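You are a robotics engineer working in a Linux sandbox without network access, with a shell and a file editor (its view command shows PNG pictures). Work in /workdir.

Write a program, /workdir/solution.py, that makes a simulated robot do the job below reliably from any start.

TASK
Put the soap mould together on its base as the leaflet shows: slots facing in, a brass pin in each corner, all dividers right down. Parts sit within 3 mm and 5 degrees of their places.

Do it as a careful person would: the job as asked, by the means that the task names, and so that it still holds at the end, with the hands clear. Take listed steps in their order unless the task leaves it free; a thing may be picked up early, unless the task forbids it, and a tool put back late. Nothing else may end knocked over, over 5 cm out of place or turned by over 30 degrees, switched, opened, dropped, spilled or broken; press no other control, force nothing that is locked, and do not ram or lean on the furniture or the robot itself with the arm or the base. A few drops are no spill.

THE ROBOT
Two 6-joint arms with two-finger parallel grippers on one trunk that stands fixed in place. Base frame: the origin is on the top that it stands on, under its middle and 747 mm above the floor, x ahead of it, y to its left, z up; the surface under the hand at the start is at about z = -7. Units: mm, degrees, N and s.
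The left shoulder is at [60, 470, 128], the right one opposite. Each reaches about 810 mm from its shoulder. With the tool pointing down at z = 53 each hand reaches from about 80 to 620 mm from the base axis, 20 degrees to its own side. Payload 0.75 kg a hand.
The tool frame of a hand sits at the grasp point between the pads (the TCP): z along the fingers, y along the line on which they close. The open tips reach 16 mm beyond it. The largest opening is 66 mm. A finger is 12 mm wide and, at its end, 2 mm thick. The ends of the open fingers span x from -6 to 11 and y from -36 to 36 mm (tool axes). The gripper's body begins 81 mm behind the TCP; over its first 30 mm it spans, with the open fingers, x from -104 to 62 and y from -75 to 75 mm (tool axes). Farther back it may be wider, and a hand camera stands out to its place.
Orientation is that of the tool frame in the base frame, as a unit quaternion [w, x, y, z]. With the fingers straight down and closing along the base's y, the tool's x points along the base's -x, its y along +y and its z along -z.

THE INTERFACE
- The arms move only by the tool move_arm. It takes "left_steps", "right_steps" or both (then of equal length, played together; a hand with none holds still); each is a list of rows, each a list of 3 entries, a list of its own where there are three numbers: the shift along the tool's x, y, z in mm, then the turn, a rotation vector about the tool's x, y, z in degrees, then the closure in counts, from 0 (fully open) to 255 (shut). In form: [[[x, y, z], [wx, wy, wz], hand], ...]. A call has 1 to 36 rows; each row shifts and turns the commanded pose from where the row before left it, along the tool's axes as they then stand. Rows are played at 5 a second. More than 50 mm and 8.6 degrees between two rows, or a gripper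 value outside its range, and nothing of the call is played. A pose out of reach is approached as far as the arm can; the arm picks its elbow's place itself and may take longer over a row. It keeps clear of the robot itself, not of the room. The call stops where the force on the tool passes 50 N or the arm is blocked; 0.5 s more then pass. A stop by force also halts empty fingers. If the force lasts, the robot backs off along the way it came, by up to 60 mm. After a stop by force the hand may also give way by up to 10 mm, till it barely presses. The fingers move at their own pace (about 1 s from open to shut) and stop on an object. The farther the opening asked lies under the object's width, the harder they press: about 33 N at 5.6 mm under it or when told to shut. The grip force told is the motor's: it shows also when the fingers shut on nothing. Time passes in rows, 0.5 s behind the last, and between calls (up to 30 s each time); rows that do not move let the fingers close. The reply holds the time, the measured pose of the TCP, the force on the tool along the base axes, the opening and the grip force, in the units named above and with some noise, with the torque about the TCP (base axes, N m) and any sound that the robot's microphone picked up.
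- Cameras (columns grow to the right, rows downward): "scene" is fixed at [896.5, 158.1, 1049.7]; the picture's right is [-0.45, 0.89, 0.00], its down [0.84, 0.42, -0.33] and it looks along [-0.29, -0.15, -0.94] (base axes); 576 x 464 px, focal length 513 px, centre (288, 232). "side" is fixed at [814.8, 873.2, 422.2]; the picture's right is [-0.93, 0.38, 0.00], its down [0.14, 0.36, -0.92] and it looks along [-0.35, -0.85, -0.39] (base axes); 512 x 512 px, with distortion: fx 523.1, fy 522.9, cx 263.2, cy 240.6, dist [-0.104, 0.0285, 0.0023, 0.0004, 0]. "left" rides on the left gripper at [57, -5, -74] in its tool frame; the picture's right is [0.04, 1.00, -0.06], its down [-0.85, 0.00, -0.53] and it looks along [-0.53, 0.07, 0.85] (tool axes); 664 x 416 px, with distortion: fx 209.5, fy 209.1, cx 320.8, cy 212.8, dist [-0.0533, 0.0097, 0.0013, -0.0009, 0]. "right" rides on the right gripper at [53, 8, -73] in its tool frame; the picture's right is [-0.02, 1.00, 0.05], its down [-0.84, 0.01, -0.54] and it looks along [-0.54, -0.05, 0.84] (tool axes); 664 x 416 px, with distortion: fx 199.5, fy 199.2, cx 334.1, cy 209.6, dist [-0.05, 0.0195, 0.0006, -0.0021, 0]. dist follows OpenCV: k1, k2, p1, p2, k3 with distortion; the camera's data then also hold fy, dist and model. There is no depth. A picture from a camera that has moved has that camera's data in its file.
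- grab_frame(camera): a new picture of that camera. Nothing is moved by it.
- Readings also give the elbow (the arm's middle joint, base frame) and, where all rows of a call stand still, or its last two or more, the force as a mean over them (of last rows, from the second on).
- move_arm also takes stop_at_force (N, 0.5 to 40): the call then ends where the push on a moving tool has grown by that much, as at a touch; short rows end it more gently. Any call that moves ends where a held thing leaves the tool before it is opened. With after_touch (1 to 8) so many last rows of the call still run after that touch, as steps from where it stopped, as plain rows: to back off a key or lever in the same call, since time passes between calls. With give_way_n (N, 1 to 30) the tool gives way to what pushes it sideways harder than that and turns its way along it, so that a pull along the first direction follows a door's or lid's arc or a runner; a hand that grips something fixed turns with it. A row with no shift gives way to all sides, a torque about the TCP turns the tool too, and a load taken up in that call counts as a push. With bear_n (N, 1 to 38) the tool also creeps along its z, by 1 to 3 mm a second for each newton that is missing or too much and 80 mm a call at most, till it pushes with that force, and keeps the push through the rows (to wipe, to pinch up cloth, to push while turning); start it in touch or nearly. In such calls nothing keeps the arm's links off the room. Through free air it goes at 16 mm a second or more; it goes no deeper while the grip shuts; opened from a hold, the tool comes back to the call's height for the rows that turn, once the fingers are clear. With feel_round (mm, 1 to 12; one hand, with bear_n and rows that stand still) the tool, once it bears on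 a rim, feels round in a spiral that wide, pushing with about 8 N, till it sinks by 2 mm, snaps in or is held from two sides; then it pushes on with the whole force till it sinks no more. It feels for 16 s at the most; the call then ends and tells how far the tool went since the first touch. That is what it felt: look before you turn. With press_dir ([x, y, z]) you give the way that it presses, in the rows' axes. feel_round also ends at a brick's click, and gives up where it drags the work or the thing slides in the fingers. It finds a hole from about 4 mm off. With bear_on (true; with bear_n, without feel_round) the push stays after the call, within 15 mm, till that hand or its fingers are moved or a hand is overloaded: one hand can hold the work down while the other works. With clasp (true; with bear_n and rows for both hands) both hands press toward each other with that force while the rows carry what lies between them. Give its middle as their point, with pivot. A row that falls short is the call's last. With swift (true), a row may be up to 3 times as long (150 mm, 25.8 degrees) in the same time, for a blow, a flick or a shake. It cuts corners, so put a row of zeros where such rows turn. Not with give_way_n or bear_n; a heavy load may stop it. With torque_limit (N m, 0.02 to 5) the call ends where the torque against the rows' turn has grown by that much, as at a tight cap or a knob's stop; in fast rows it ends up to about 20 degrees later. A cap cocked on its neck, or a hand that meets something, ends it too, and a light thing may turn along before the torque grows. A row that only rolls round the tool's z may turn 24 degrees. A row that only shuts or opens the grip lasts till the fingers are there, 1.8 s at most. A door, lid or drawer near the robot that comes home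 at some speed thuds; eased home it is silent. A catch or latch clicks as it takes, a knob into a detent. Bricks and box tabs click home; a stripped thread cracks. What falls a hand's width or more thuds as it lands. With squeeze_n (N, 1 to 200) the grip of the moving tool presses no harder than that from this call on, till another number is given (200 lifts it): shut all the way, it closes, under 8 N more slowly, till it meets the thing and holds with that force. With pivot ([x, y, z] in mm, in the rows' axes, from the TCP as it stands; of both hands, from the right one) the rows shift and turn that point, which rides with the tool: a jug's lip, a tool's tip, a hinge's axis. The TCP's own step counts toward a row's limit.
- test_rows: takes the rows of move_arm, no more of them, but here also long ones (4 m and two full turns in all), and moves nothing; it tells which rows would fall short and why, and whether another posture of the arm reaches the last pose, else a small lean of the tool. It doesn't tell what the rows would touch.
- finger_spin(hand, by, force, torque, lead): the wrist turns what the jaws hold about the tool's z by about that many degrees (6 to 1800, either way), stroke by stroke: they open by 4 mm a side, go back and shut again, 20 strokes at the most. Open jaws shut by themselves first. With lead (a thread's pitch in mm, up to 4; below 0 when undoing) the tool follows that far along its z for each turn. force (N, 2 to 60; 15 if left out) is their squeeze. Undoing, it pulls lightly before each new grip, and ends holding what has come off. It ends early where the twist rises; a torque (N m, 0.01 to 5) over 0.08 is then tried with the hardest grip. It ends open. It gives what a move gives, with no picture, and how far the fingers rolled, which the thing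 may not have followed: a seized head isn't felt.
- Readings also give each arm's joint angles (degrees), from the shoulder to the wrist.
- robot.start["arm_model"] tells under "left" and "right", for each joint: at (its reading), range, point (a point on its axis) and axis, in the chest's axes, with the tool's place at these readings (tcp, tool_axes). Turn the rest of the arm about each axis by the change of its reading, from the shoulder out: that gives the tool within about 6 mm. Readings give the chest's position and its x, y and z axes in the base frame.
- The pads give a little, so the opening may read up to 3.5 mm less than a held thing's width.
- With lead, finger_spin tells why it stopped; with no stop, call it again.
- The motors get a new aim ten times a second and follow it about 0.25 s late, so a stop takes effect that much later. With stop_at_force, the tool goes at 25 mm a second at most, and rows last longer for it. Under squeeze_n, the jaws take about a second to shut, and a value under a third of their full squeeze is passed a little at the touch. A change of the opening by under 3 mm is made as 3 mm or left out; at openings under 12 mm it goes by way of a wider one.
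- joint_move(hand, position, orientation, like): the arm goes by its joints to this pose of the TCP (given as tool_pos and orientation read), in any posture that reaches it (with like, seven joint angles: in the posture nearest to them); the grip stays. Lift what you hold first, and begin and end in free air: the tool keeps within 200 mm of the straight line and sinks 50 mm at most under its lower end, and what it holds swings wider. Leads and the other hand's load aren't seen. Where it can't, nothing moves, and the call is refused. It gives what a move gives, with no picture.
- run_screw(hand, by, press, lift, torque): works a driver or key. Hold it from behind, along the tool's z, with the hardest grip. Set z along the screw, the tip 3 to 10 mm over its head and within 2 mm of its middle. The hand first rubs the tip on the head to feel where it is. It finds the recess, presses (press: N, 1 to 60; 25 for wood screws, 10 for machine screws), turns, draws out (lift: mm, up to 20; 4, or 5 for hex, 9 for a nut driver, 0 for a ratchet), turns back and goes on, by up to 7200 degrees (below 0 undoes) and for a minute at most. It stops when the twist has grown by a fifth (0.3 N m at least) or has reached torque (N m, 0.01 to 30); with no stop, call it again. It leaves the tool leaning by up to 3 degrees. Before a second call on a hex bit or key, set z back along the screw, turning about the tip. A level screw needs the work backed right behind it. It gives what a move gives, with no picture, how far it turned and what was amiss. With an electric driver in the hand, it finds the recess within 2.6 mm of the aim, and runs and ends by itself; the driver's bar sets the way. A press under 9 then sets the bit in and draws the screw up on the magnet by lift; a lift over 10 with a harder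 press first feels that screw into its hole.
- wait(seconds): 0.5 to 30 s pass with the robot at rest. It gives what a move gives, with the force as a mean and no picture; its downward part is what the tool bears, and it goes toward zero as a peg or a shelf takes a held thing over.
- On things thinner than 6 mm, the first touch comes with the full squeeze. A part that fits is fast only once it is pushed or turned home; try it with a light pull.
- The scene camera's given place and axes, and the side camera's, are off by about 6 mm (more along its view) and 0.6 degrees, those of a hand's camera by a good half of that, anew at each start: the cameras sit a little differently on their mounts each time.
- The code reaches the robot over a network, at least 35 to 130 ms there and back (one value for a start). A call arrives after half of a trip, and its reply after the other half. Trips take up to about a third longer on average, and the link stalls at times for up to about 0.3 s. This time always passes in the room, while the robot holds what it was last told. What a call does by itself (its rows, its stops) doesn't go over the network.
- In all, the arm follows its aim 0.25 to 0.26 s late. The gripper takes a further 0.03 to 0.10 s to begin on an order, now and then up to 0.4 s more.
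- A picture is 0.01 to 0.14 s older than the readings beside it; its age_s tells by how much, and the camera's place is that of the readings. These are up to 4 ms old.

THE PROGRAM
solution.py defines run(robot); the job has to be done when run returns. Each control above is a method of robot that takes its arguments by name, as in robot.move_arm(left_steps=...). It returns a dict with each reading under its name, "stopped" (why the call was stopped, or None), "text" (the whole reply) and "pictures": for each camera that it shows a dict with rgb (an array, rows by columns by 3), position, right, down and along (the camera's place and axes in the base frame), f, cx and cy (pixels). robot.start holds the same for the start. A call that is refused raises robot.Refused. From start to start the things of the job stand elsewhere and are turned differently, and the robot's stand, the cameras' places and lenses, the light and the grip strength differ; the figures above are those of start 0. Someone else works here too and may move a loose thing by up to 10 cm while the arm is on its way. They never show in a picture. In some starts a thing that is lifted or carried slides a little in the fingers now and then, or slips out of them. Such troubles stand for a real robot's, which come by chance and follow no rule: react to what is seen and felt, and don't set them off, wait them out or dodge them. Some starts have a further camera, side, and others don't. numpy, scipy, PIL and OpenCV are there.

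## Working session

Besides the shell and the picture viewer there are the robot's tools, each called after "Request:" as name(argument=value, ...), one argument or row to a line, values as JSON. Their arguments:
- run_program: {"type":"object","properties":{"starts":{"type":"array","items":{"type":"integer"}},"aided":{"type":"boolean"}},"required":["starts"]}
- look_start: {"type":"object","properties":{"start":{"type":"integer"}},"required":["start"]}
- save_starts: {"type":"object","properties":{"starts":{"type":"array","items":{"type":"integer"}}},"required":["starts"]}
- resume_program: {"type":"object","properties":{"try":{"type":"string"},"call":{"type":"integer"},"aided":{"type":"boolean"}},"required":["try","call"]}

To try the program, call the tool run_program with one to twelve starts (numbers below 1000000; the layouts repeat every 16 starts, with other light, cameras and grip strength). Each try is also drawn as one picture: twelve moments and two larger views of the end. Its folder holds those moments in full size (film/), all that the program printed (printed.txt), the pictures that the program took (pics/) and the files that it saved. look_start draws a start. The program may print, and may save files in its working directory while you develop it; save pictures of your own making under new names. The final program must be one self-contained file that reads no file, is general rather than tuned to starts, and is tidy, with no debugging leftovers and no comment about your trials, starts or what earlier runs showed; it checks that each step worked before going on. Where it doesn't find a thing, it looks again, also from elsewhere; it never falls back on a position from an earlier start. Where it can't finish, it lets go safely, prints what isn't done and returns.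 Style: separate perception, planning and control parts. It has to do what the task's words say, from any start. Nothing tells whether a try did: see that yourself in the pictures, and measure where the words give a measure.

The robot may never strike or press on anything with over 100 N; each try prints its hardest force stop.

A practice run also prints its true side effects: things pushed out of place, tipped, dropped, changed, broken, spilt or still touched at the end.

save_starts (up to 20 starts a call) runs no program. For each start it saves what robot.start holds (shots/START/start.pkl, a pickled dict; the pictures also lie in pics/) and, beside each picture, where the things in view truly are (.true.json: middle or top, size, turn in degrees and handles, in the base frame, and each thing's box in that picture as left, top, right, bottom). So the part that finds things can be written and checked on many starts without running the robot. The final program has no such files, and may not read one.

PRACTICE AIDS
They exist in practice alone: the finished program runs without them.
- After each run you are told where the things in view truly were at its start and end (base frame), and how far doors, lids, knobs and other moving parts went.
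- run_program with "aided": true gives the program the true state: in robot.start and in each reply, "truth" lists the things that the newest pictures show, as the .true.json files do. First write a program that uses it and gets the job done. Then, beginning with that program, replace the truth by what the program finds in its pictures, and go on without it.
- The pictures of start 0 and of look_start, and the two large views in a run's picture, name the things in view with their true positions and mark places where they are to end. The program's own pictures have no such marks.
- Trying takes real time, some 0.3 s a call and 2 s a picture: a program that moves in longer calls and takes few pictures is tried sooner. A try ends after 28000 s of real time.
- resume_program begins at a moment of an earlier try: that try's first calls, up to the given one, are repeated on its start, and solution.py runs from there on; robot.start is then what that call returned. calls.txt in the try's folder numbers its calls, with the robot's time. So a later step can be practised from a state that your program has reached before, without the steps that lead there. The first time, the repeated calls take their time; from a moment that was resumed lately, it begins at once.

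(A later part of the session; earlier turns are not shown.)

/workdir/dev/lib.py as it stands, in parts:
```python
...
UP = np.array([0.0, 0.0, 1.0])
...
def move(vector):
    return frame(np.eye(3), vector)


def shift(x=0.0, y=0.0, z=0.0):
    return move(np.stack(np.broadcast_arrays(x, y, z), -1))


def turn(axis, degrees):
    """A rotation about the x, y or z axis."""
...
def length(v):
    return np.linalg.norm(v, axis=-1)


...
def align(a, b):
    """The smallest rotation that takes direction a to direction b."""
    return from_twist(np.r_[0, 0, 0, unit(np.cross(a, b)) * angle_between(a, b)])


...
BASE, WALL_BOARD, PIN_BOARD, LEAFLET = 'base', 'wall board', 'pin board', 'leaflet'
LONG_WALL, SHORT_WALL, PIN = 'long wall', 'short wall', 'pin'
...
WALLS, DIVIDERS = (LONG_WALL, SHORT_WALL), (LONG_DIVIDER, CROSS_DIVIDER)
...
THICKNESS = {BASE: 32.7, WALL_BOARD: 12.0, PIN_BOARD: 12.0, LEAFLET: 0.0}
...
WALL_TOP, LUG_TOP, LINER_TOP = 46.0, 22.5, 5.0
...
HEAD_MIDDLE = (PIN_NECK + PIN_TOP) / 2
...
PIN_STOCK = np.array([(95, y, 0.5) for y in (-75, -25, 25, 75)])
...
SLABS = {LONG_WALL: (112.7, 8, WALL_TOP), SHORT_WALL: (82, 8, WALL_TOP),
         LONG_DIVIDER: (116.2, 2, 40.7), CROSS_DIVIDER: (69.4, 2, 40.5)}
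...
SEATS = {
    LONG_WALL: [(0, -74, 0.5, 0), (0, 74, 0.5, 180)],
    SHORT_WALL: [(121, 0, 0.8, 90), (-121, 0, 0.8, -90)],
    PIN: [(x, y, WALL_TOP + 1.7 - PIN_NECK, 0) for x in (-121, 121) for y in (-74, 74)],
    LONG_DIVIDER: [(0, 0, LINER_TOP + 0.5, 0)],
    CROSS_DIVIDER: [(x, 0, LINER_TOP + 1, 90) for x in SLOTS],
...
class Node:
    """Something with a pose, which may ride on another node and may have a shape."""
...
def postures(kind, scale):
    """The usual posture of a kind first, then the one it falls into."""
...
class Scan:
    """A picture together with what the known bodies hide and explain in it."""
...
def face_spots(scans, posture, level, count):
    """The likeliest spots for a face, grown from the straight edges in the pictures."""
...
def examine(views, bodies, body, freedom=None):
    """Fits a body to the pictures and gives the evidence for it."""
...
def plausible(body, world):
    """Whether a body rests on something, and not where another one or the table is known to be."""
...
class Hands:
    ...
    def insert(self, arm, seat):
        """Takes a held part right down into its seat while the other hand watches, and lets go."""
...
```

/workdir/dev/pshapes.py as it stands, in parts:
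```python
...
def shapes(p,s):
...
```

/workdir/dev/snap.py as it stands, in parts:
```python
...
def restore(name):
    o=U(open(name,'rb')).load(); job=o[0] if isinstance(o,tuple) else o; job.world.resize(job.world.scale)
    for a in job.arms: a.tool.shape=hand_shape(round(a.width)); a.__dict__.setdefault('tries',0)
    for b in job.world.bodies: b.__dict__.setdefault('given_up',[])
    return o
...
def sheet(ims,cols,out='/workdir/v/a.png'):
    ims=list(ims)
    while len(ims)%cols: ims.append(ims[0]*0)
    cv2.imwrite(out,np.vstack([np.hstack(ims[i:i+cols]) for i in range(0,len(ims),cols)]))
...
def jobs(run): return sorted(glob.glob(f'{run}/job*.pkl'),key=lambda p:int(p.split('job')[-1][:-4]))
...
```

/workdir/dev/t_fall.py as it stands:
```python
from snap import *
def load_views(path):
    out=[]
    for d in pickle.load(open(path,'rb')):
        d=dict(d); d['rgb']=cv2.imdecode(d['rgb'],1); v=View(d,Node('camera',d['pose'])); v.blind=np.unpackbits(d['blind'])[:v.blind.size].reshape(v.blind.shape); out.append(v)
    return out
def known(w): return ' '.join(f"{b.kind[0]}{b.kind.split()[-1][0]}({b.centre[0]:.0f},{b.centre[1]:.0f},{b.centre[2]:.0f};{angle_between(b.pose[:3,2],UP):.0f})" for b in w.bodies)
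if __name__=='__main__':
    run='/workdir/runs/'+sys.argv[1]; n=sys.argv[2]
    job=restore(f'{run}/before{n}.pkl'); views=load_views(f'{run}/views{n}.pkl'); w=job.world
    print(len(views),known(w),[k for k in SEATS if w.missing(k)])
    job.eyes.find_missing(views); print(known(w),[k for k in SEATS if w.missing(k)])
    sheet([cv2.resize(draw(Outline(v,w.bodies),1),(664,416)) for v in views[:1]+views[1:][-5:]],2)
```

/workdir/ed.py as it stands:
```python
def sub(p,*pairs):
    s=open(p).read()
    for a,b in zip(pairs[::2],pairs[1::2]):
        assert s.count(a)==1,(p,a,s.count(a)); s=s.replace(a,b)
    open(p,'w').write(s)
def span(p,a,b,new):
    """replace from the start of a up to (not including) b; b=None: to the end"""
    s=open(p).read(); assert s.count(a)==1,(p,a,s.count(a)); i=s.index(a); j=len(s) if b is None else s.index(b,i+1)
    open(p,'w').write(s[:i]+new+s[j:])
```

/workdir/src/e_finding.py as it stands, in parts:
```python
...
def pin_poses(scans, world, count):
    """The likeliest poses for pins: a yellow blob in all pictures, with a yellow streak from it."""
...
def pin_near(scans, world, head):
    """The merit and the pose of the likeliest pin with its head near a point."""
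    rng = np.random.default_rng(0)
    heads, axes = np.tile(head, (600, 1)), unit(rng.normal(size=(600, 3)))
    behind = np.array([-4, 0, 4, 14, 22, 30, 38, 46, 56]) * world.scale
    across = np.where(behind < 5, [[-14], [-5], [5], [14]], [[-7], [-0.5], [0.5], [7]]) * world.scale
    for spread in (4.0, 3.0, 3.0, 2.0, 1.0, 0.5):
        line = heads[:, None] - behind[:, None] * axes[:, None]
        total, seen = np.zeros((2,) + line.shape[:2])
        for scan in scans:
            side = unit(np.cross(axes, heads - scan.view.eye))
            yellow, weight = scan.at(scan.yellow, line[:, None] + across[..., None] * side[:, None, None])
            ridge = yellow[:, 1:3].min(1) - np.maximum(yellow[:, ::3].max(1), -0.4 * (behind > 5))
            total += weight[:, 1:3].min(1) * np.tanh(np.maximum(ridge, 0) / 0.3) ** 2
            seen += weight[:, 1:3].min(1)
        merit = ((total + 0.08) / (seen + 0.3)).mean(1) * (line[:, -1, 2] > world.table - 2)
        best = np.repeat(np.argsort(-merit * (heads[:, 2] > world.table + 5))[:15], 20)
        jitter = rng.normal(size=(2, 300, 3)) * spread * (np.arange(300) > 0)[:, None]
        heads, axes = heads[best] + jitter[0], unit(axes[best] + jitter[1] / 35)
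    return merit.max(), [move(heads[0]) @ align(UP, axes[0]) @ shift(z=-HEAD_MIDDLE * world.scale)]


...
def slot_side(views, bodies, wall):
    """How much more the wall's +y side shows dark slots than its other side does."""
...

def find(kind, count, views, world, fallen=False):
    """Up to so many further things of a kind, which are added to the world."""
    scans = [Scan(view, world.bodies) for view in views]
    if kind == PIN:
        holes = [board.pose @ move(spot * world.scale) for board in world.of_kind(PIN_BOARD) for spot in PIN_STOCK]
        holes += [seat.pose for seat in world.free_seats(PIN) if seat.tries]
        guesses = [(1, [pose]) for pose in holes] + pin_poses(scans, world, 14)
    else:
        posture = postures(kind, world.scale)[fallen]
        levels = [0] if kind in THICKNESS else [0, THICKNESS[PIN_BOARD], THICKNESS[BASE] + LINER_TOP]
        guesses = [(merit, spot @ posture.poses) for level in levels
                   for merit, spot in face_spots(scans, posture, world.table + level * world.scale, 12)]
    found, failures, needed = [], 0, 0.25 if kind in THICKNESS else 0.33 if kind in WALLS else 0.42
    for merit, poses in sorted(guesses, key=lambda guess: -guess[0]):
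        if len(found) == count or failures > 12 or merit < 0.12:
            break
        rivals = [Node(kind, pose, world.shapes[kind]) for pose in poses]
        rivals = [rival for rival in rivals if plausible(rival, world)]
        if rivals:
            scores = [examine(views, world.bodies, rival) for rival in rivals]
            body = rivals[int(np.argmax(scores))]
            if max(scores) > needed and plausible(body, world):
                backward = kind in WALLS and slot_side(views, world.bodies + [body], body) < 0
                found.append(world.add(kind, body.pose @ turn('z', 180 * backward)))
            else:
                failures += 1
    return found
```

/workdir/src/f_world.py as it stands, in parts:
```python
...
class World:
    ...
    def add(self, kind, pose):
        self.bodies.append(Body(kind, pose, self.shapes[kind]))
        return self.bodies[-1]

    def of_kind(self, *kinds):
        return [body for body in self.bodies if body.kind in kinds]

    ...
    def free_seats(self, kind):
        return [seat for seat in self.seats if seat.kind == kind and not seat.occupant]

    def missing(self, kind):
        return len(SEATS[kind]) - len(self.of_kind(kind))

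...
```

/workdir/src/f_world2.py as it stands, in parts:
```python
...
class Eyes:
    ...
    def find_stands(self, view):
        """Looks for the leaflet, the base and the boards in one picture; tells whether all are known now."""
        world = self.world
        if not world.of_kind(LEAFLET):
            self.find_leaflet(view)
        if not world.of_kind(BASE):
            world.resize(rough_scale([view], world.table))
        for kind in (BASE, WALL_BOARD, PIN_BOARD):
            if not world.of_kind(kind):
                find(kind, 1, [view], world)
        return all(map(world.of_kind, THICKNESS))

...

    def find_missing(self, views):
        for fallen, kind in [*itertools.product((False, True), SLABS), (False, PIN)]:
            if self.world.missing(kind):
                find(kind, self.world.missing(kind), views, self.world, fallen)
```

View /workdir/runs/025_start43/o001.jpg

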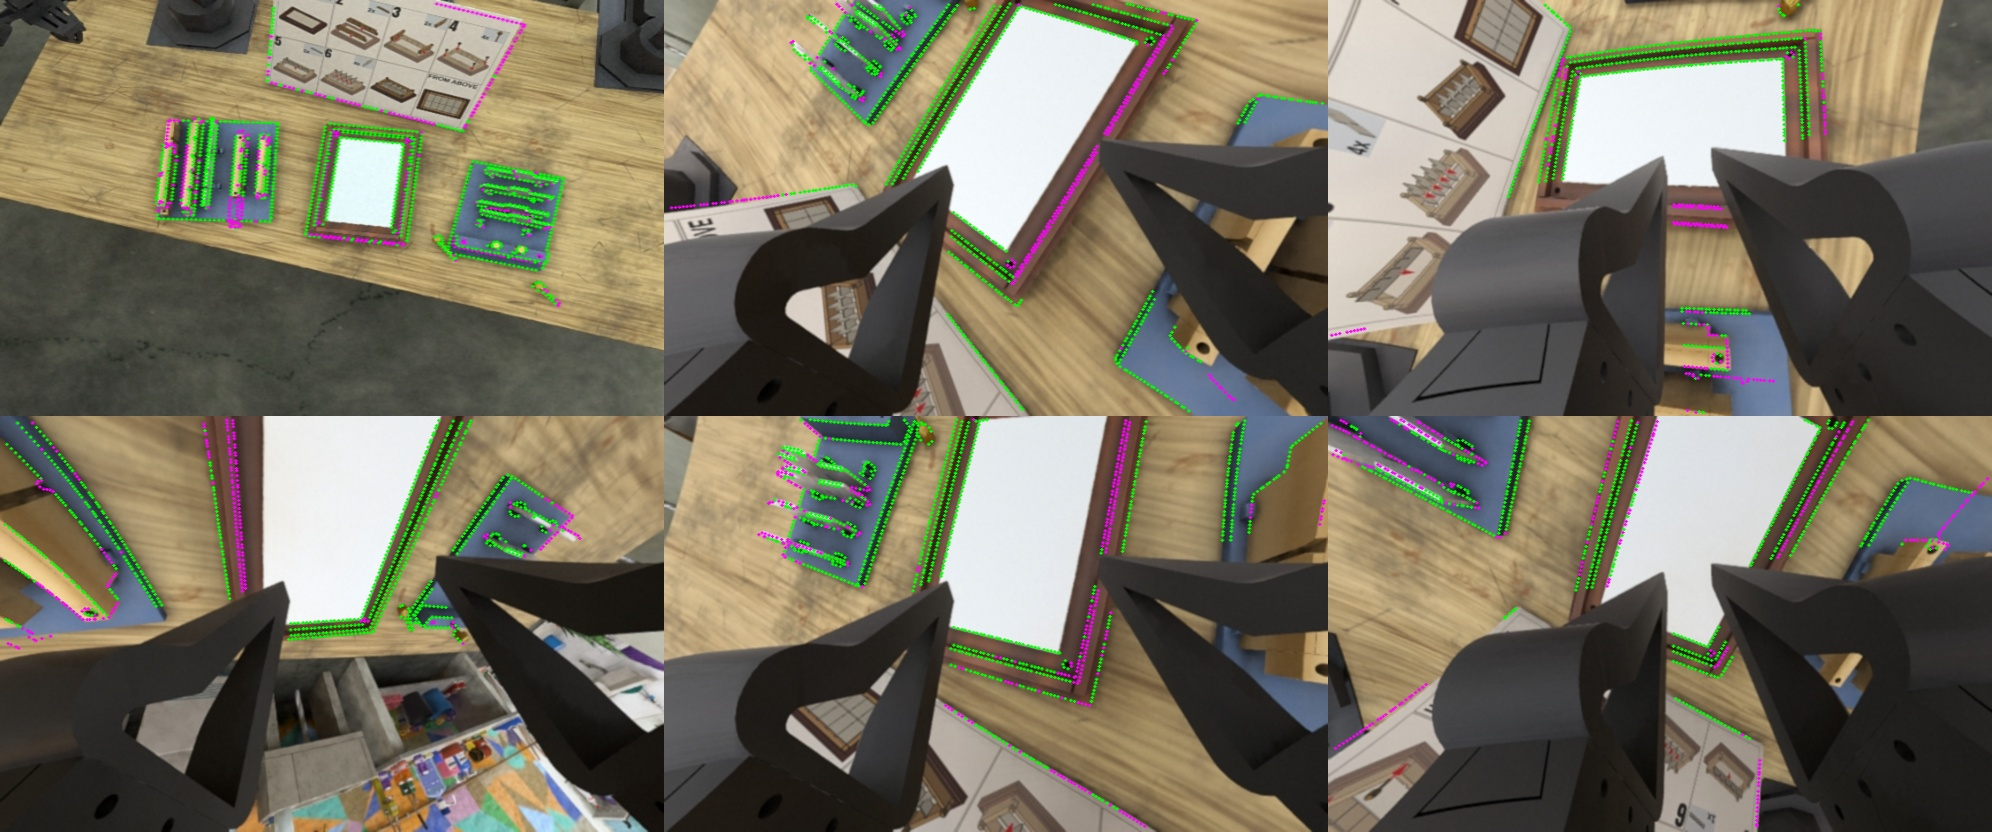

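```bash
cd /workdir/dev; export OMP_NUM_THREADS=1 OPENBLAS_NUM_THREADS=1; cat > t_cand.py <<'EOF'
from t_fall import *
import time
def first(run): return min(int(p.split('views')[-1][:-4]) for p in glob.glob(run+'/views*.pkl'))
if __name__=='__main__':
  for r in sys.argv[1:]:
    run='/workdir/runs/'+r; n=first(run)
    job=restore(f'{run}/before{n}.pkl'); views=load_views(f'{run}/views{n}.pkl'); world=job.world
    scans=[Scan(v,world.bodies) for v in views]
    for kind in WALLS:
        posture=postures(kind,world.scale)[0]; t=time.time()
        g=[(m,s@posture.poses,l) for l in [0,12,37.7] for m,s in face_spots(scans,posture,world.table+l*world.scale,12)]
        print(r,kind,'spots',round(time.time()-t,1)); t=time.time()
        for m,poses,l in sorted(g,key=lambda x:-x[0]):
            b=Node(kind,poses[0],world.shapes[kind])
            if m>.12 and plausible(b,world):
                c=b.centre; s=examine(views,world.bodies,b); 
                if s>.2: print(f'  m{m:.2f} l{l} s{s:.2f}',c,b.centre)
        print('  time',round(time.time()-t,1))
EOF
python t_cand.py 025_start43
```

```text
025_start43 long wall spots 10.5
  m0.95 l12 s0.61 [ 509.4 -404.7   34.1] [ 507.0 -404.4   35.8]
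  m0.76 l12 s0.34 [ 526.7 -310.7   34.1] [ 525.7 -310.5   35.4]
  m0.75 l12 s0.34 [ 468.3 -318.3   34.1] [ 469.1 -316.7   35.0]
  m0.75 l12 s0.58 [ 521.5 -451.1   34.1] [ 513.1 -449.5   36.1]
  m0.72 l12 s0.38 [ 463.3 -273.7   34.1] [ 464.0 -271.7   34.8]
  m0.71 l12 s0.24 [ 451.6 -411.7   34.1] [ 451.0 -410.6   35.8]
  m0.71 l0 s0.59 [ 509.4 -407.6   22.7] [ 506.9 -404.5   35.6]
  m0.68 l12 s0.35 [ 524.3 -266.7   34.1] [ 521.0 -265.3   34.9]
  m0.65 l0 s0.44 [ 534.0 -452.9   22.7] [ 524.8 -448.8   34.5]
  m0.61 l12 s0.28 [ 591.9 -441.9   34.1] [ 595.3 -439.8   38.0]
  m0.55 l0 s0.39 [ 523.5 -308.7   22.7] [ 525.7 -310.6   35.2]
  m0.55 l0 s0.37 [ 470.4 -314.4   22.7] [ 469.2 -317.0   34.9]
  m0.46 l0 s0.39 [ 526.0 -261.5   22.7] [ 521.1 -265.6   34.8]
  m0.44 l0 s0.24 [ 476.6 -267.2   22.7] [ 473.6 -268.6   30.6]
  m0.42 l0 s0.28 [ 516.4 -467.8   22.7] [ 512.1 -460.1   24.8]
  time 2.5
025_start43 short wall spots 9.3
  m0.93 l12 s0.37 [ 538.0 -401.3   34.1] [ 537.0 -401.0   36.1]
  m0.93 l12 s0.40 [ 478.4 -405.7   34.1] [ 478.0 -407.5   36.0]
  m0.91 l12 s0.73 [ 495.9 -314.4   34.1] [ 497.4 -313.7   35.3]
  m0.83 l12 s0.57 [ 486.9 -272.0   34.1] [ 492.3 -268.5   34.9]
  m0.79 l12 s0.44 [ 539.7 -449.1   34.1] [ 541.6 -446.5   36.1]
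  m0.71 l0 s0.37 [ 562.5 -450.8   22.7] [ 558.0 -445.7   33.6]
  m0.70 l0 s0.35 [ 526.2 -405.8   22.7] [ 524.5 -402.4   35.8]
  m0.67 l0 s0.67 [ 499.1 -311.5   22.7] [ 497.4 -313.7   35.2]
  m0.54 l0 s0.45 [ 502.8 -458.4   22.7] [ 500.7 -451.1   35.5]
  m0.54 l0 s0.70 [ 500.4 -264.3   22.7] [ 492.6 -268.2   34.8]
  m0.46 l12 s0.20 [ 587.8 -490.2   34.1] [ 585.1 -496.6   34.4]
  time 1.8
```

```bash
cd /workdir; cat > /tmp/e3.py <<'EOF'
import sys; sys.path.insert(0,'/workdir')
from ed import *
span('src/e_finding.py','def find(kind, count',None,'''def guesses(kind, scans, world, thorough):
    """Poses in which the pictures seem to show a thing of a kind, each with its merit."""
    if kind == PIN:
        holes = [board.pose @ move(spot * world.scale) for board in world.of_kind(PIN_BOARD) for spot in PIN_STOCK]
        holes += [seat.pose for seat in world.free_seats(PIN) if seat.tries]
        return [(1, pose) for pose in holes] + pin_poses(scans, world, 14)
    levels = [0] if kind in THICKNESS else [0, THICKNESS[PIN_BOARD], THICKNESS[BASE] + LINER_TOP]
    return [(merit, spot @ pose) for posture in postures(kind, world.scale)[:1 + thorough] for level in levels
            for merit, spot in face_spots(scans, posture, world.table + level * world.scale, 12)
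            for pose in posture.poses]


def find(kinds, views, world, thorough=True):
    """Adds the missing things of these kinds to the world, the most evident first.

    Only a thorough search takes in things that have fallen over or are poorly seen.
    """
    if not any(map(world.missing, kinds)):
        return
    scans = [Scan(view, world.bodies) for view in views]
    rivals = [Node(kind, pose, world.shapes[kind]) for kind in filter(world.missing, kinds)
              for merit, pose in guesses(kind, scans, world, thorough) if merit > 0.12]
    scores = {body: examine(views, world.bodies, body) for body in rivals if plausible(body, world)}
    for body in sorted(scores, key=scores.get, reverse=True):
        needed = (0.25 if body.kind in THICKNESS else 0.33 if body.kind in WALLS else 0.42) if thorough else 0.55
        if world.missing(body.kind) and scores[body] > needed - 0.1 and plausible(body, world):
            shifted = [Node(body.kind, body.pose @ shift(x), body.shape)
                       for x in ((0, -12, 12, -24, 24) if body.kind in SLABS else [0])]
            score, body = max(((examine(views, world.bodies, each), each) for each in shifted), key=lambda s: s[0])
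            if score > needed and plausible(body, world):
                backward = body.kind in WALLS and slot_side(views, world.bodies + [body], body) < 0
                world.add(body.kind, body.pose @ turn('z', 180 * backward))
''')
sub('src/e_finding.py','return merit.max(), [move(heads[0]) @ align(UP, axes[0]) @ shift(z=-HEAD_MIDDLE * world.scale)]','return merit.max(), move(heads[0]) @ align(UP, axes[0]) @ shift(z=-HEAD_MIDDLE * world.scale)')
sub('src/f_world.py','return len(SEATS[kind]) - len(self.of_kind(kind))','return (len(SEATS[kind]) if kind in SEATS else 1) - len(self.of_kind(kind))')
sub('src/f_world2.py','''            if not world.of_kind(kind):
                find(kind, 1, [view], world)
''','''            find([kind], [view], world)
''')
span('src/f_world2.py','    def find_missing(self, views):',None,'''    def find_missing(self, views):
        for thorough, kinds in itertools.product((False, True), (WALLS, DIVIDERS)):
            find(kinds, views, self.world, thorough)
        find([PIN], views, self.world)
''')
EOF
python /tmp/e3.py; python build.py dev/z_trace.py; cd dev; export OMP_NUM_THREADS=1 OPENBLAS_NUM_THREADS=1; cat > t_find.py <<'EOF'
# re-runs the survey's finder on saved views; prints differences from what the run found
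from t_cand import *
import re
for run in sys.argv[1:]:
    if not glob.glob(run+'/views*.pkl'): continue
    n=first(run); job=restore(f'{run}/before{n}.pkl'); views=load_views(f'{run}/views{n}.pkl'); w=job.world; t=time.time()
    job.eyes.find_missing(views)
    old=[(k,np.array(list(map(float,c.split(','))))) for k,c in re.findall(r'(\w\w)\(([-\d,]+);',next(l for l in open(run+'/log.txt') if 'known:' in l))]
    odd=[]
    for b in w.of_kind(*SEATS):
        k=b.kind[0]+b.kind.split()[-1][0]; d=min([length(c-b.centre) for kk,c in old if kk==k]+[999])
        if d>3: odd.append(f'{k}{b.centre} d{d:.0f}')
    ev=[(b.kind[0]+b.kind.split()[-1][0],examine(views,[x for x in w.bodies if x is not b],b)) for b in w.of_kind(*SEATS)]
    print(run[-11:],f'{time.time()-t:.0f}s','missing',[k for k in SEATS if w.missing(k)],odd,' '.join(f'{k}{e*100:.0f}' for k,e in ev),'slots',' '.join(f'{slot_side(views,w.bodies,b):.2f}' for b in w.of_kind(*WALLS)),flush=True)
EOF
(python t_find.py ../runs/025_* ../runs/021_* > /tmp/f1.txt 2>&1 & python t_find.py ../runs/023_* ../runs/022_start{24,27,28,30} > /tmp/f2.txt 2>&1; wait); cat /tmp/f1.txt /tmp/f2.txt
```

```text
Still running in the background as job /tmp/bash_jobs.1000/71cc806e57f0 (pid 23207).
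```

```bash
cd /workdir; cat /tmp/f1.txt /tmp/f2.txt; awk '($1>=625)' runs/025_start47/log.txt | cut -c1-250 | grep -v ' \. aim'| head -70
```

```text
025_start33 63s missing [] [] sw84 sw86 lw61 lw61 ld81 cd82 cd83 cd78 cd79 pp74 pp65 pp62 pp61 slots 0.89 0.84 0.72 0.81
025_start35 59s missing [] [] sw83 sw82 lw72 lw70 cd88 ld84 cd85 cd79 cd86 pp83 pp75 pp71 pp62 slots 0.79 0.87 0.74 0.85
025_start39 88s missing ['pin'] [] sw84 lw69 sw75 cd84 cd83 ld81 cd76 cd81 lw54 pp82 pp77 pp70 slots 0.85 0.72 0.73 0.73
025_start40 50s missing [] [] lw82 lw70 sw63 sw74 ld83 cd86 cd88 cd84 cd85 pp89 pp77 pp70 pp71 slots 0.76 0.64 0.61 0.82
025_start43 48s missing [] ['sw[ 497.4 -313.7   35.3] d46', 'lw[ 512.4 -449.5   36.2] d46'] sw77 sw71 lw66 lw75 cd85 ld77 cd81 cd80 cd77 pp79 pp78 pp78 pp68 slots 0.87 0.82 0.67 0.78
025_start44 52s missing [] [] lw73 sw79 sw67 lw67 cd88 ld83 cd88 cd80 cd87 pp78 pp70 pp64 pp52 slots 0.81 0.85 0.54 0.77
025_start47 55s missing [] [] sw74 lw63 lw63 sw73 cd88 cd89 cd80 ld78 cd88 pp77 pp76 pp70 pp69 slots 0.85 0.78 0.79 0.85
025_start62 53s missing [] [] sw75 lw69 lw61 sw61 ld79 cd81 cd79 cd79 cd71 pp62 pp60 pp57 pp55 slots 0.84 0.87 0.90 0.77
023_start16 64s missing [] [] sw77 sw70 lw74 lw59 cd89 cd87 cd87 cd84 ld79 pp80 pp82 pp74 pp70 slots 0.79 0.87 0.89 0.88
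023_start17 62s missing [] [] sw82 lw68 lw67 sw77 cd84 cd84 ld76 cd81 cd76 pp86 pp74 pp79 pp71 slots 0.81 0.79 0.77 0.84
023_start18 57s missing ['pin'] [] sw79 sw74 lw75 lw57 cd89 cd92 ld76 cd82 cd83 pp78 pp80 pp63 slots 0.82 0.89 0.83 0.73
023_start20 82s missing [] [] sw71 sw66 cd81 ld85 cd81 cd85 cd78 lw59 lw55 pp84 pp70 pp63 pp64 slots 0.90 0.77 0.90 0.90
023_start21 79s missing ['pin'] ['ld[ 458.2 -248.9   25.2] d6'] sw79 sw82 lw63 cd88 cd84 cd86 ld80 cd75 lw50 pp80 pp84 pp70 slots 0.83 0.89 0.88 0.59
023_start22 81s missing [] [] sw72 lw75 sw79 cd91 cd93 cd85 ld85 cd86 lw45 pp93 pp93 pp91 pp82 slots 0.86 0.75 0.88 0.72
023_start25 85s missing [] [] sw84 lw65 sw71 cd79 cd79 cd85 ld68 cd82 lw54 pp84 pp82 pp72 pp61 slots 0.92 0.74 0.89 0.77
 626  1186    TAKE cross divider@[413.1 376.7 33.2] g(pad[39.2 0.0 32.0] z[-0.2 0.0 -1.0] x[-1.0 0.0 0.2] w4.1)
 627  1187      width 2.90 inhand [-0.8 0.0 -0.8 0.0 -0.1 0.0]
 629  1190    o118 ev 0.92 0.94 d [0.2 -0.1 0.0 0.1 0.3 -0.1] r 6
 629  1190 DELIVER left
 629  1190  INSERT left seat(cross divider -68,0)
 630  1194   POST_WATCHER left seat(cross divider -68,0)
 631  1200     dist [177, 226] q [-34.9 42.3 44.4 -5.9 84.8 -143.9]
 633  1200   o119 ev 0.44 0.59 d [-1.2 0.3 -0.1 -0.8 0.9 0.1] r 1 2 rel [0.4 -2.1 63.4 -0.0 -1.2 -0.3]
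 633  1200   ENTER [0.0 0.0] 1
 639  1208    o120 ev 0.41 0.64 d [1.8 -0.4 0.4 -0.1 0.5 1.0] r 1 1 rel [-0.3 -0.8 46.4 -0.4 2.1 -0.5]
 644  1213    o121 ev 0.45 0.62 d [0.0 -0.1 -0.0 0.1 -0.2 0.2] r 1 1 rel [-1.5 0.3 49.3 0.0 2.8 0.1]
 652  1224    o122 ev 0.48 0.53 d [-0.9 -0.2 0.3 0.1 0.3 -0.3] r 1 1 rel [-0.2 1.4 29.0 0.2 -0.0 0.7]
 652  1224   WORK_DOWN
 659  1234    o123 ev 0.44 0.55 d [-0.4 0.1 -0.5 -0.2 -0.2 -0.2] r 1 1 rel [-0.5 0.9 27.9 -0.1 0.5 0.2]
 667  1244    o124 ev 0.73 0.51 d [0.5 -0.9 -0.2 0.0 0.2 -0.7] r 2 1 rel [-2.0 0.8 14.0 -0.9 0.5 1.0]
 673  1251    o125 ev 0.78 0.56 d [-0.0 0.1 -0.7 -0.0 -0.4 0.1] r 1 1 rel [-1.6 1.1 11.9 0.5 -0.1 0.3]
 679  1258    o126 ev 0.79 0.58 d [-0.1 0.1 -0.2 -0.0 -0.0 0.1] r 1 0 rel [-1.7 1.2 11.7 0.0 0.3 0.2]
 686  1267    o127 ev 0.71 0.56 d [-0.1 0.1 0.4 -0.0 -0.4 0.1] r 1 1 rel [-1.7 1.1 10.4 -0.0 0.3 0.3]
 693  1276    o128 ev 0.81 0.57 d [-0.1 0.0 -0.0 -0.0 -0.1 0.1] r 1 1 rel [-1.9 1.1 9.4 0.0 0.3 0.3]
 696  1281   PRESS_HOME
 697  1285    press -4.00 moved [-0.4 -0.0 -0.5]
 699  1285    o129 ev 0.80 0.58 d [-0.4 -0.2 0.3 -0.0 0.1 -0.1] r 2 1 rel [-2.0 1.1 7.3 0.0 0.0 0.7]
 700  1289    press -9.00 moved [-0.2 0.1 -1.1]
 702  1289    o130 ev 0.75 0.58 d [-0.2 0.0 0.1 0.0 -0.2 -0.1] r 2 1 rel [-2.0 1.0 6.4 0.0 -0.2 0.7]
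 703  1294    press -16.00 moved [0.1 0.3 -2.4]
 705  1294    o131 ev 0.73 0.57 d [-0.6 -0.0 1.0 0.0 -1.1 0.0] r 2 1 rel [-1.8 1.0 4.8 -0.1 -1.2 0.9]
 709  1298   o132 ev 0.73 0.57 d [0.5 -0.8 0.9 0.0 0.5 0.3] r 2 1 rel [-2.0 0.3 5.7 0.0 -0.7 1.1]
 710  1304 REPAIR seat(cross divider -68,0)
 710  1304  INSPECT 
 720  1325    fit cd[2.0 6.8 1.1]
 720  1325  PUSH_DOWN left seat(cross divider -68,0) [41.0 -5.4 54.6]/92/156
 723  1331   o133 ev 0.33 0.60 d [-0.3 -0.1 1.9 0.0 0.9 0.5] r 2 rel [-2.7 0.5 7.3 0.0 -0.2 0.6]
 728  1340   press -15.00 moved [-0.8 -0.3 -1.1]
 729  1342  INSPECT 
 738  1364    fit cd[1.8 3.9 1.4]
 738  1364 REPAIR seat(cross divider -68,0)
 738  1364  INSPECT 
 747  1382    fit cd[1.6 4.2 1.7]
 747  1382  PUSH_DOWN left seat(cross divider -68,0) [-49.5 3.4 56.0]/-90/168
 750  1392   o134 ev 0.59 0.58 d [-0.3 -0.0 0.1 0.0 0.2 0.7] r 1 rel [-2.5 0.3 2.3 0.0 1.9 1.1]
 755  1400   press -15.00 moved [-0.4 0.8 -2.6]
 756  1402  INSPECT 
 765  1423    fit cd[2.0 0.1 0.5]
 765  1423 INSPECT 
 773  1439   fit lw[2.2 0.1 3.9] lw[1.6 0.7 3.3] sw[0.6 0.3 0.5] sw[0.7 0.3 0.6] pp[1.6 -0.3 0.0] pp[1.8 1.5 0.0] pp[2.0 -0.5 0.0] pp[0.3 0.9 0.0] ld[1.1 -0.2 0.1] cd[2.3 0.4 0.6] cd[0.8 0.3 0.3] cd[0.9 0.6 0.5] cd[1.6 0.4 0.5]
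 774  1446 END cpu 201 lw[2.2 0.1 3.9] lw[1.6 0.7 3.3] sw[0.6 0.3 0.5] sw[0.7 0.3 0.6] pp[1.6 -0.3 0.0] pp[1.8 1.5 0.0] pp[2.0 -0.5 0.0] pp[0.3 0.9 0.0] ld[1.1 -0.2 0.1] cd[2.3 0.4 0.6] cd[0.8 0.3 0.3] cd[0.9 0.6 0.5] cd[1.6 0.4 0.5]
```

```bash
cd /workdir; awk '($1>=644 && $1<=697)' runs/025_start47/log.txt | cut -c1-150 ; cat dev/zoom.py; cd dev; python zoom.py 025_start47 130 2 122 124 128 131
```

```text
 644  1213    o121 ev 0.45 0.62 d [0.0 -0.1 -0.0 0.1 -0.2 0.2] r 1 1 rel [-1.5 0.3 49.3 0.0 2.8 0.1]
 645  1217    . aim [-1.3 0.2 41.8] err [-0.5 1.4 2.1 0.4 -0.2 0.1]
 646  1219    . aim [0.7 -0.6 41.8] err [-1.7 1.6 0.9 0.1 -0.0 0.3]
 647  1220    . aim [1.3 -0.8 41.8] err [-2.0 1.8 1.1 -0.0 0.2 0.2]
 648  1222    . aim [1.6 -0.9 37.8] err [-2.0 2.5 0.2 0.0 0.3 0.5]
 649  1223    . aim [0.8 -1.4 33.4] err [-1.4 2.5 1.1 0.2 0.1 0.5]
 650  1224    . aim [0.5 -1.4 28.8] err [-1.6 2.8 0.7 0.3 0.1 0.5]
 652  1224    o122 ev 0.48 0.53 d [-0.9 -0.2 0.3 0.1 0.3 -0.3] r 1 1 rel [-0.2 1.4 29.0 0.2 -0.0 0.7]
 652  1224   WORK_DOWN
 653  1228    . aim [1.0 -1.8 23.7] err [-1.2 2.7 2.8 0.2 0.0 0.5]
 654  1229    . aim [0.8 -1.8 18.4] err [-1.4 2.9 4.1 0.2 0.0 0.5]
 655  1231    . aim [0.9 -1.9 13.0] err [-1.4 3.1 8.6 0.4 -0.2 0.5]
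 656  1233    . aim [1.6 -2.6 29.7] err [-2.4 1.9 -4.0 0.0 0.4 0.4]
 657  1234    . aim [-0.0 -0.0 25.7] err [-0.4 0.6 2.4 0.2 0.2 0.1]
 659  1234    o123 ev 0.44 0.55 d [-0.4 0.1 -0.5 -0.2 -0.2 -0.2] r 1 1 rel [-0.5 0.9 27.9 -0.1 0.5 0.2]
 660  1236    . aim [0.2 -0.3 22.7] err [-0.7 1.4 3.5 0.1 0.1 0.3]
 661  1238    . aim [0.4 -0.8 17.6] err [-1.3 1.7 1.6 0.1 0.1 0.0]
 662  1239    . aim [0.8 -1.0 12.4] err [-2.4 1.3 3.5 0.0 0.1 -0.0]
 663  1241    . aim [1.4 -0.9 7.3] err [-3.5 1.7 5.5 0.1 0.1 0.1]
 664  1242    . aim [-0.0 -4.0 21.8] err [-2.2 3.0 -4.7 0.1 0.6 0.1]
 665  1244    . aim [-0.0 -0.0 17.1] err [-2.0 0.1 -1.4 0.1 0.5 -0.3]
 667  1244    o124 ev 0.73 0.51 d [0.5 -0.9 -0.2 0.0 0.2 -0.7] r 2 1 rel [-2.0 0.8 14.0 -0.9 0.5 1.0]
 668  1246    . aim [1.1 -0.0 8.4] err [-3.1 0.8 3.3 -0.3 0.3 0.6]
 669  1248    . aim [1.9 -0.4 2.7] err [-4.0 1.6 7.8 0.1 0.3 0.4]
 670  1249    . aim [0.0 -5.0 20.5] err [-2.5 5.1 -9.5 0.1 0.6 0.7]
 671  1251    . aim [0.0 -0.0 11.0] err [-2.5 0.4 -0.0 0.0 0.4 0.4]
 673  1251    o125 ev 0.78 0.56 d [-0.0 0.1 -0.7 -0.0 -0.4 0.1] r 1 1 rel [-1.6 1.1 11.9 0.5 -0.1 0.3]
 674  1253    . aim [1.1 -0.2 6.9] err [-2.3 1.3 4.7 0.3 0.1 0.2]
 675  1255    . aim [1.4 -0.8 2.0] err [-2.7 2.0 9.3 0.3 0.1 0.2]
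 676  1257    . aim [0.0 6.0 22.3] err [-1.6 -5.1 -9.8 -0.8 1.2 0.1]
 677  1258    . aim [-0.0 -0.0 12.5] err [-1.2 0.7 -1.1 -0.1 0.3 -0.0]
 679  1258    o126 ev 0.79 0.58 d [-0.1 0.1 -0.2 -0.0 -0.0 0.1] r 1 0 rel [-1.7 1.2 11.7 0.0 0.3 0.2]
 680  1260    . aim [0.7 -0.4 6.8] err [-2.5 2.0 3.8 -0.0 0.1 0.3]
 681  1262    . aim [1.5 -1.2 1.9] err [-3.6 3.2 7.6 0.0 0.0 0.4]
 682  1263    . aim [2.2 -1.9 -3.0] err [-4.1 3.5 11.7 0.2 -0.1 0.4]
 683  1265    . aim [-0.0 -7.0 20.7] err [-3.2 7.6 -10.7 0.2 0.6 1.0]
 684  1267    . aim [0.0 -0.0 10.0] err [-3.3 0.9 0.1 -0.2 0.6 0.5]
 686  1267    o127 ev 0.71 0.56 d [-0.1 0.1 0.4 -0.0 -0.4 0.1] r 1 1 rel [-1.7 1.1 10.4 -0.0 0.3 0.3]
 687  1269    . aim [1.1 -0.5 5.9] err [-2.7 1.8 4.1 0.0 0.2 0.2]
 688  1270    . aim [1.7 -1.1 1.5] err [-3.2 2.6 7.5 0.0 0.1 0.3]
 689  1272    . aim [2.0 -1.6 -3.0] err [-3.6 3.3 11.4 0.2 -0.1 0.3]
 690  1274    . aim [0.0 -8.0 21.4] err [-3.1 8.0 -11.9 0.2 0.6 1.0]
 691  1276    . aim [0.0 0.0 9.5] err [-3.2 0.2 -0.1 -0.1 0.5 0.5]
 693  1276    o128 ev 0.81 0.57 d [-0.1 0.0 -0.0 -0.0 -0.1 0.1] r 1 1 rel [-1.9 1.1 9.4 0.0 0.3 0.3]
 694  1278    . aim [1.1 -0.1 5.2] err [-2.9 1.6 3.8 0.1 0.2 0.2]
 695  1279    . aim [1.7 -0.9 1.1] err [-3.5 2.7 7.4 0.2 0.1 0.3]
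 696  1281    . aim [2.2 -1.6 -3.0] err [-3.8 3.5 10.4 0.3 -0.1 0.3]
 696  1281   PRESS_HOME
 697  1285    press -4.00 moved [-0.4 -0.0 -0.5]
# python zoom.py run radius scale n n n : crops round the subject of looks, raw and overlaid
from snap import *
run='/workdir/runs/'+sys.argv[1]; r,sc=int(sys.argv[2]),int(sys.argv[3]); ims=[]
for n in map(int,sys.argv[4:]):
    job,arms,anchors,subject,a,k,calls=replay(run,n); keep=[]
    o0=job.eyes.outlines
    def o(*x): keep[:]=o0(*x); return keep[:]
    job.eyes.outlines=o; print(n,np.round(job.eyes.watch(arms,anchors,subject,*a,**k),2).tolist(),to_twist(subject.node.local))
    for ol in (keep*2)[:2]:
        c=ol.view.project(subject.node.centre[None])[0]
        ims+=[around(cv2.resize(ol.view.rgb[...,::-1].astype(np.uint8),None,fx=sc,fy=sc,interpolation=cv2.INTER_CUBIC),c,r,sc),around(draw(ol,sc),c,r,sc)]
sheet(ims,4)Traceback (most recent call last):
  File "/workdir/dev/zoom.py", line 8, in <module>
    job.eyes.outlines=o; print(n,np.round(job.eyes.watch(arms,anchors,subject,*a,**k),2).tolist(),to_twist(subject.node.local))
                                 ~~~~~~~~^^^^^^^^^^^^^^^^^^^^^^^^^^^^^^^^^^^^^^^^^^^^^^^
    return _wrapfunc(a, 'round', decimals=decimals, out=out)
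    return _wrapit(obj, method, *args, **kwds)
    conv = _array_converter(obj)
ValueError: setting an array element with a sequence. The requested array has an inhomogeneous shape after 1 dimensions. The detected shape was (3,) + inhomogeneous part.
```

View /workdir/v/a.png

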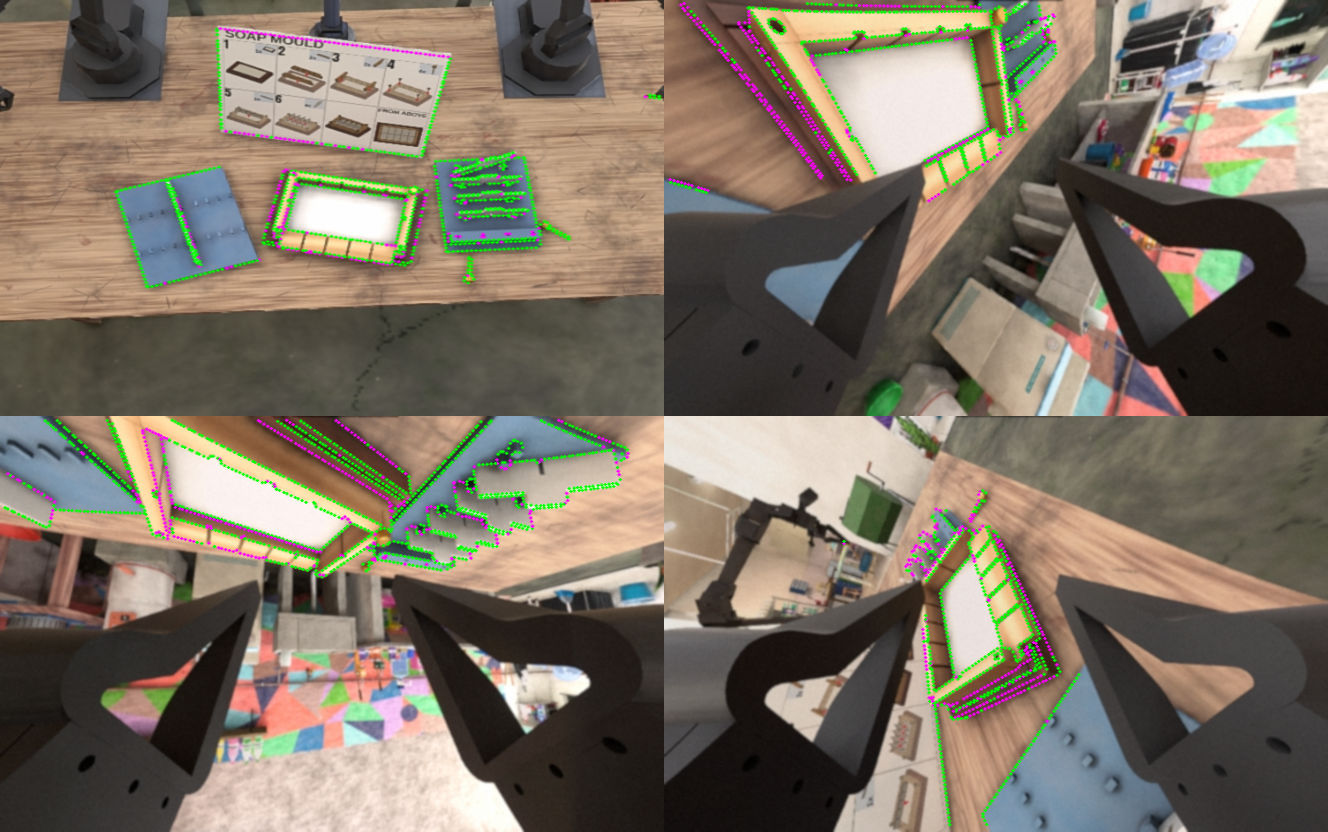

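```bash
cd /workdir/dev; sed -i 's/\*a,\*\*k),2).tolist/*a,**k)[:2],2).tolist/' zoom.py; python zoom.py 025_start47 110 2 121 122 124 131; cat /tmp/f1.txt /tmp/f2.txt | grep -v '025_' | tail -n +1 | grep -E '021_|022_|t26'
```

```text
121 [0.45, 0.62] [ 37.3   0.9  45.6 178.8   2.1  13.4]
122 [0.47, 0.53] [ 36.6   0.5  45.7 179.0   1.6  13.0]
124 [0.73, 0.51] [ 36.7  -0.8  45.1 178.8   0.2  13.0]
131 [0.73, 0.57] [ 37.4  -1.0  44.3 179.0  -0.1   9.5]
023_start26 86s missing ['pin'] [] sw77 sw75 cd83 cd85 ld80 cd84 cd66 lw54 lw48 pp74 pp76 pp71 slots 0.89 0.79 0.78 0.83
```

View /workdir/v/a.png

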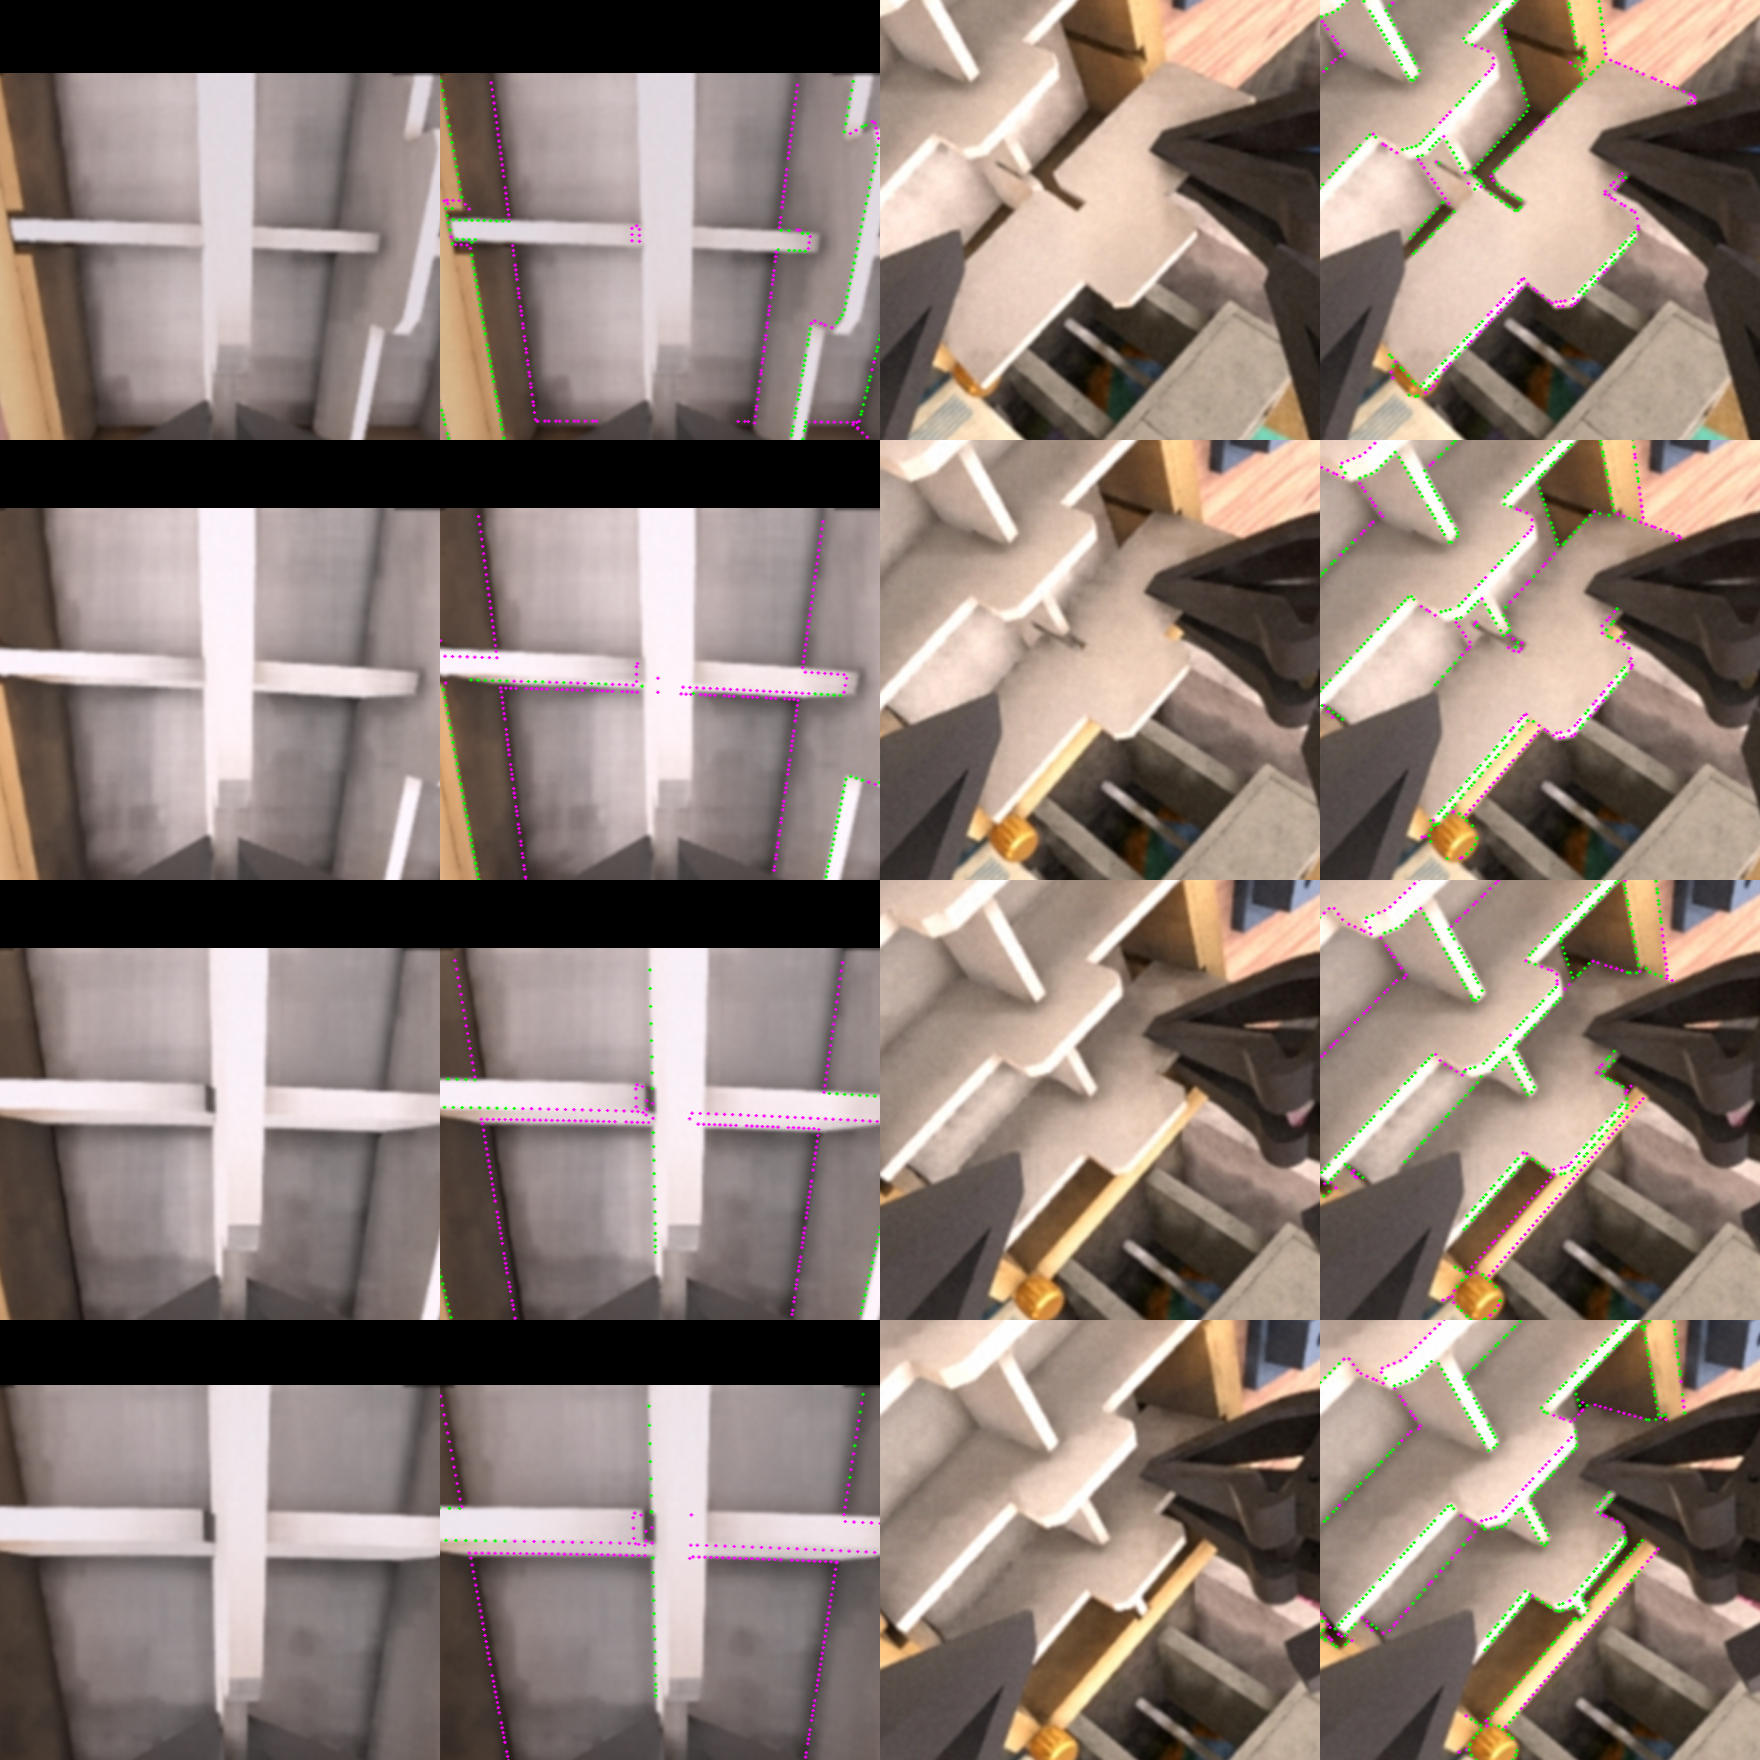

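```bash
cd /workdir/dev; cat > t_end.py <<'EOF'
# python t_end.py RUN x y z [x y z...]: crops of the last hand pictures round points in the base's frame
from snap import *
run='/workdir/runs/'+sys.argv[1]; job=restore(jobs(run)[-1]); w=job.world; P=np.array(sys.argv[2:],float).reshape(-1,3)
fs=sorted(glob.glob(run+'/pics/*t.png'),key=lambda f:int(os.path.basename(f).split('_')[0]))[-8:]
sheet([cv2.imread(f)[:300] for f in fs],2)
EOF
python t_end.py 025_start47 0 0 0; cat /tmp/f1.txt /tmp/f2.txt | grep -E '021_|022_'
```

```text
(no output)
```

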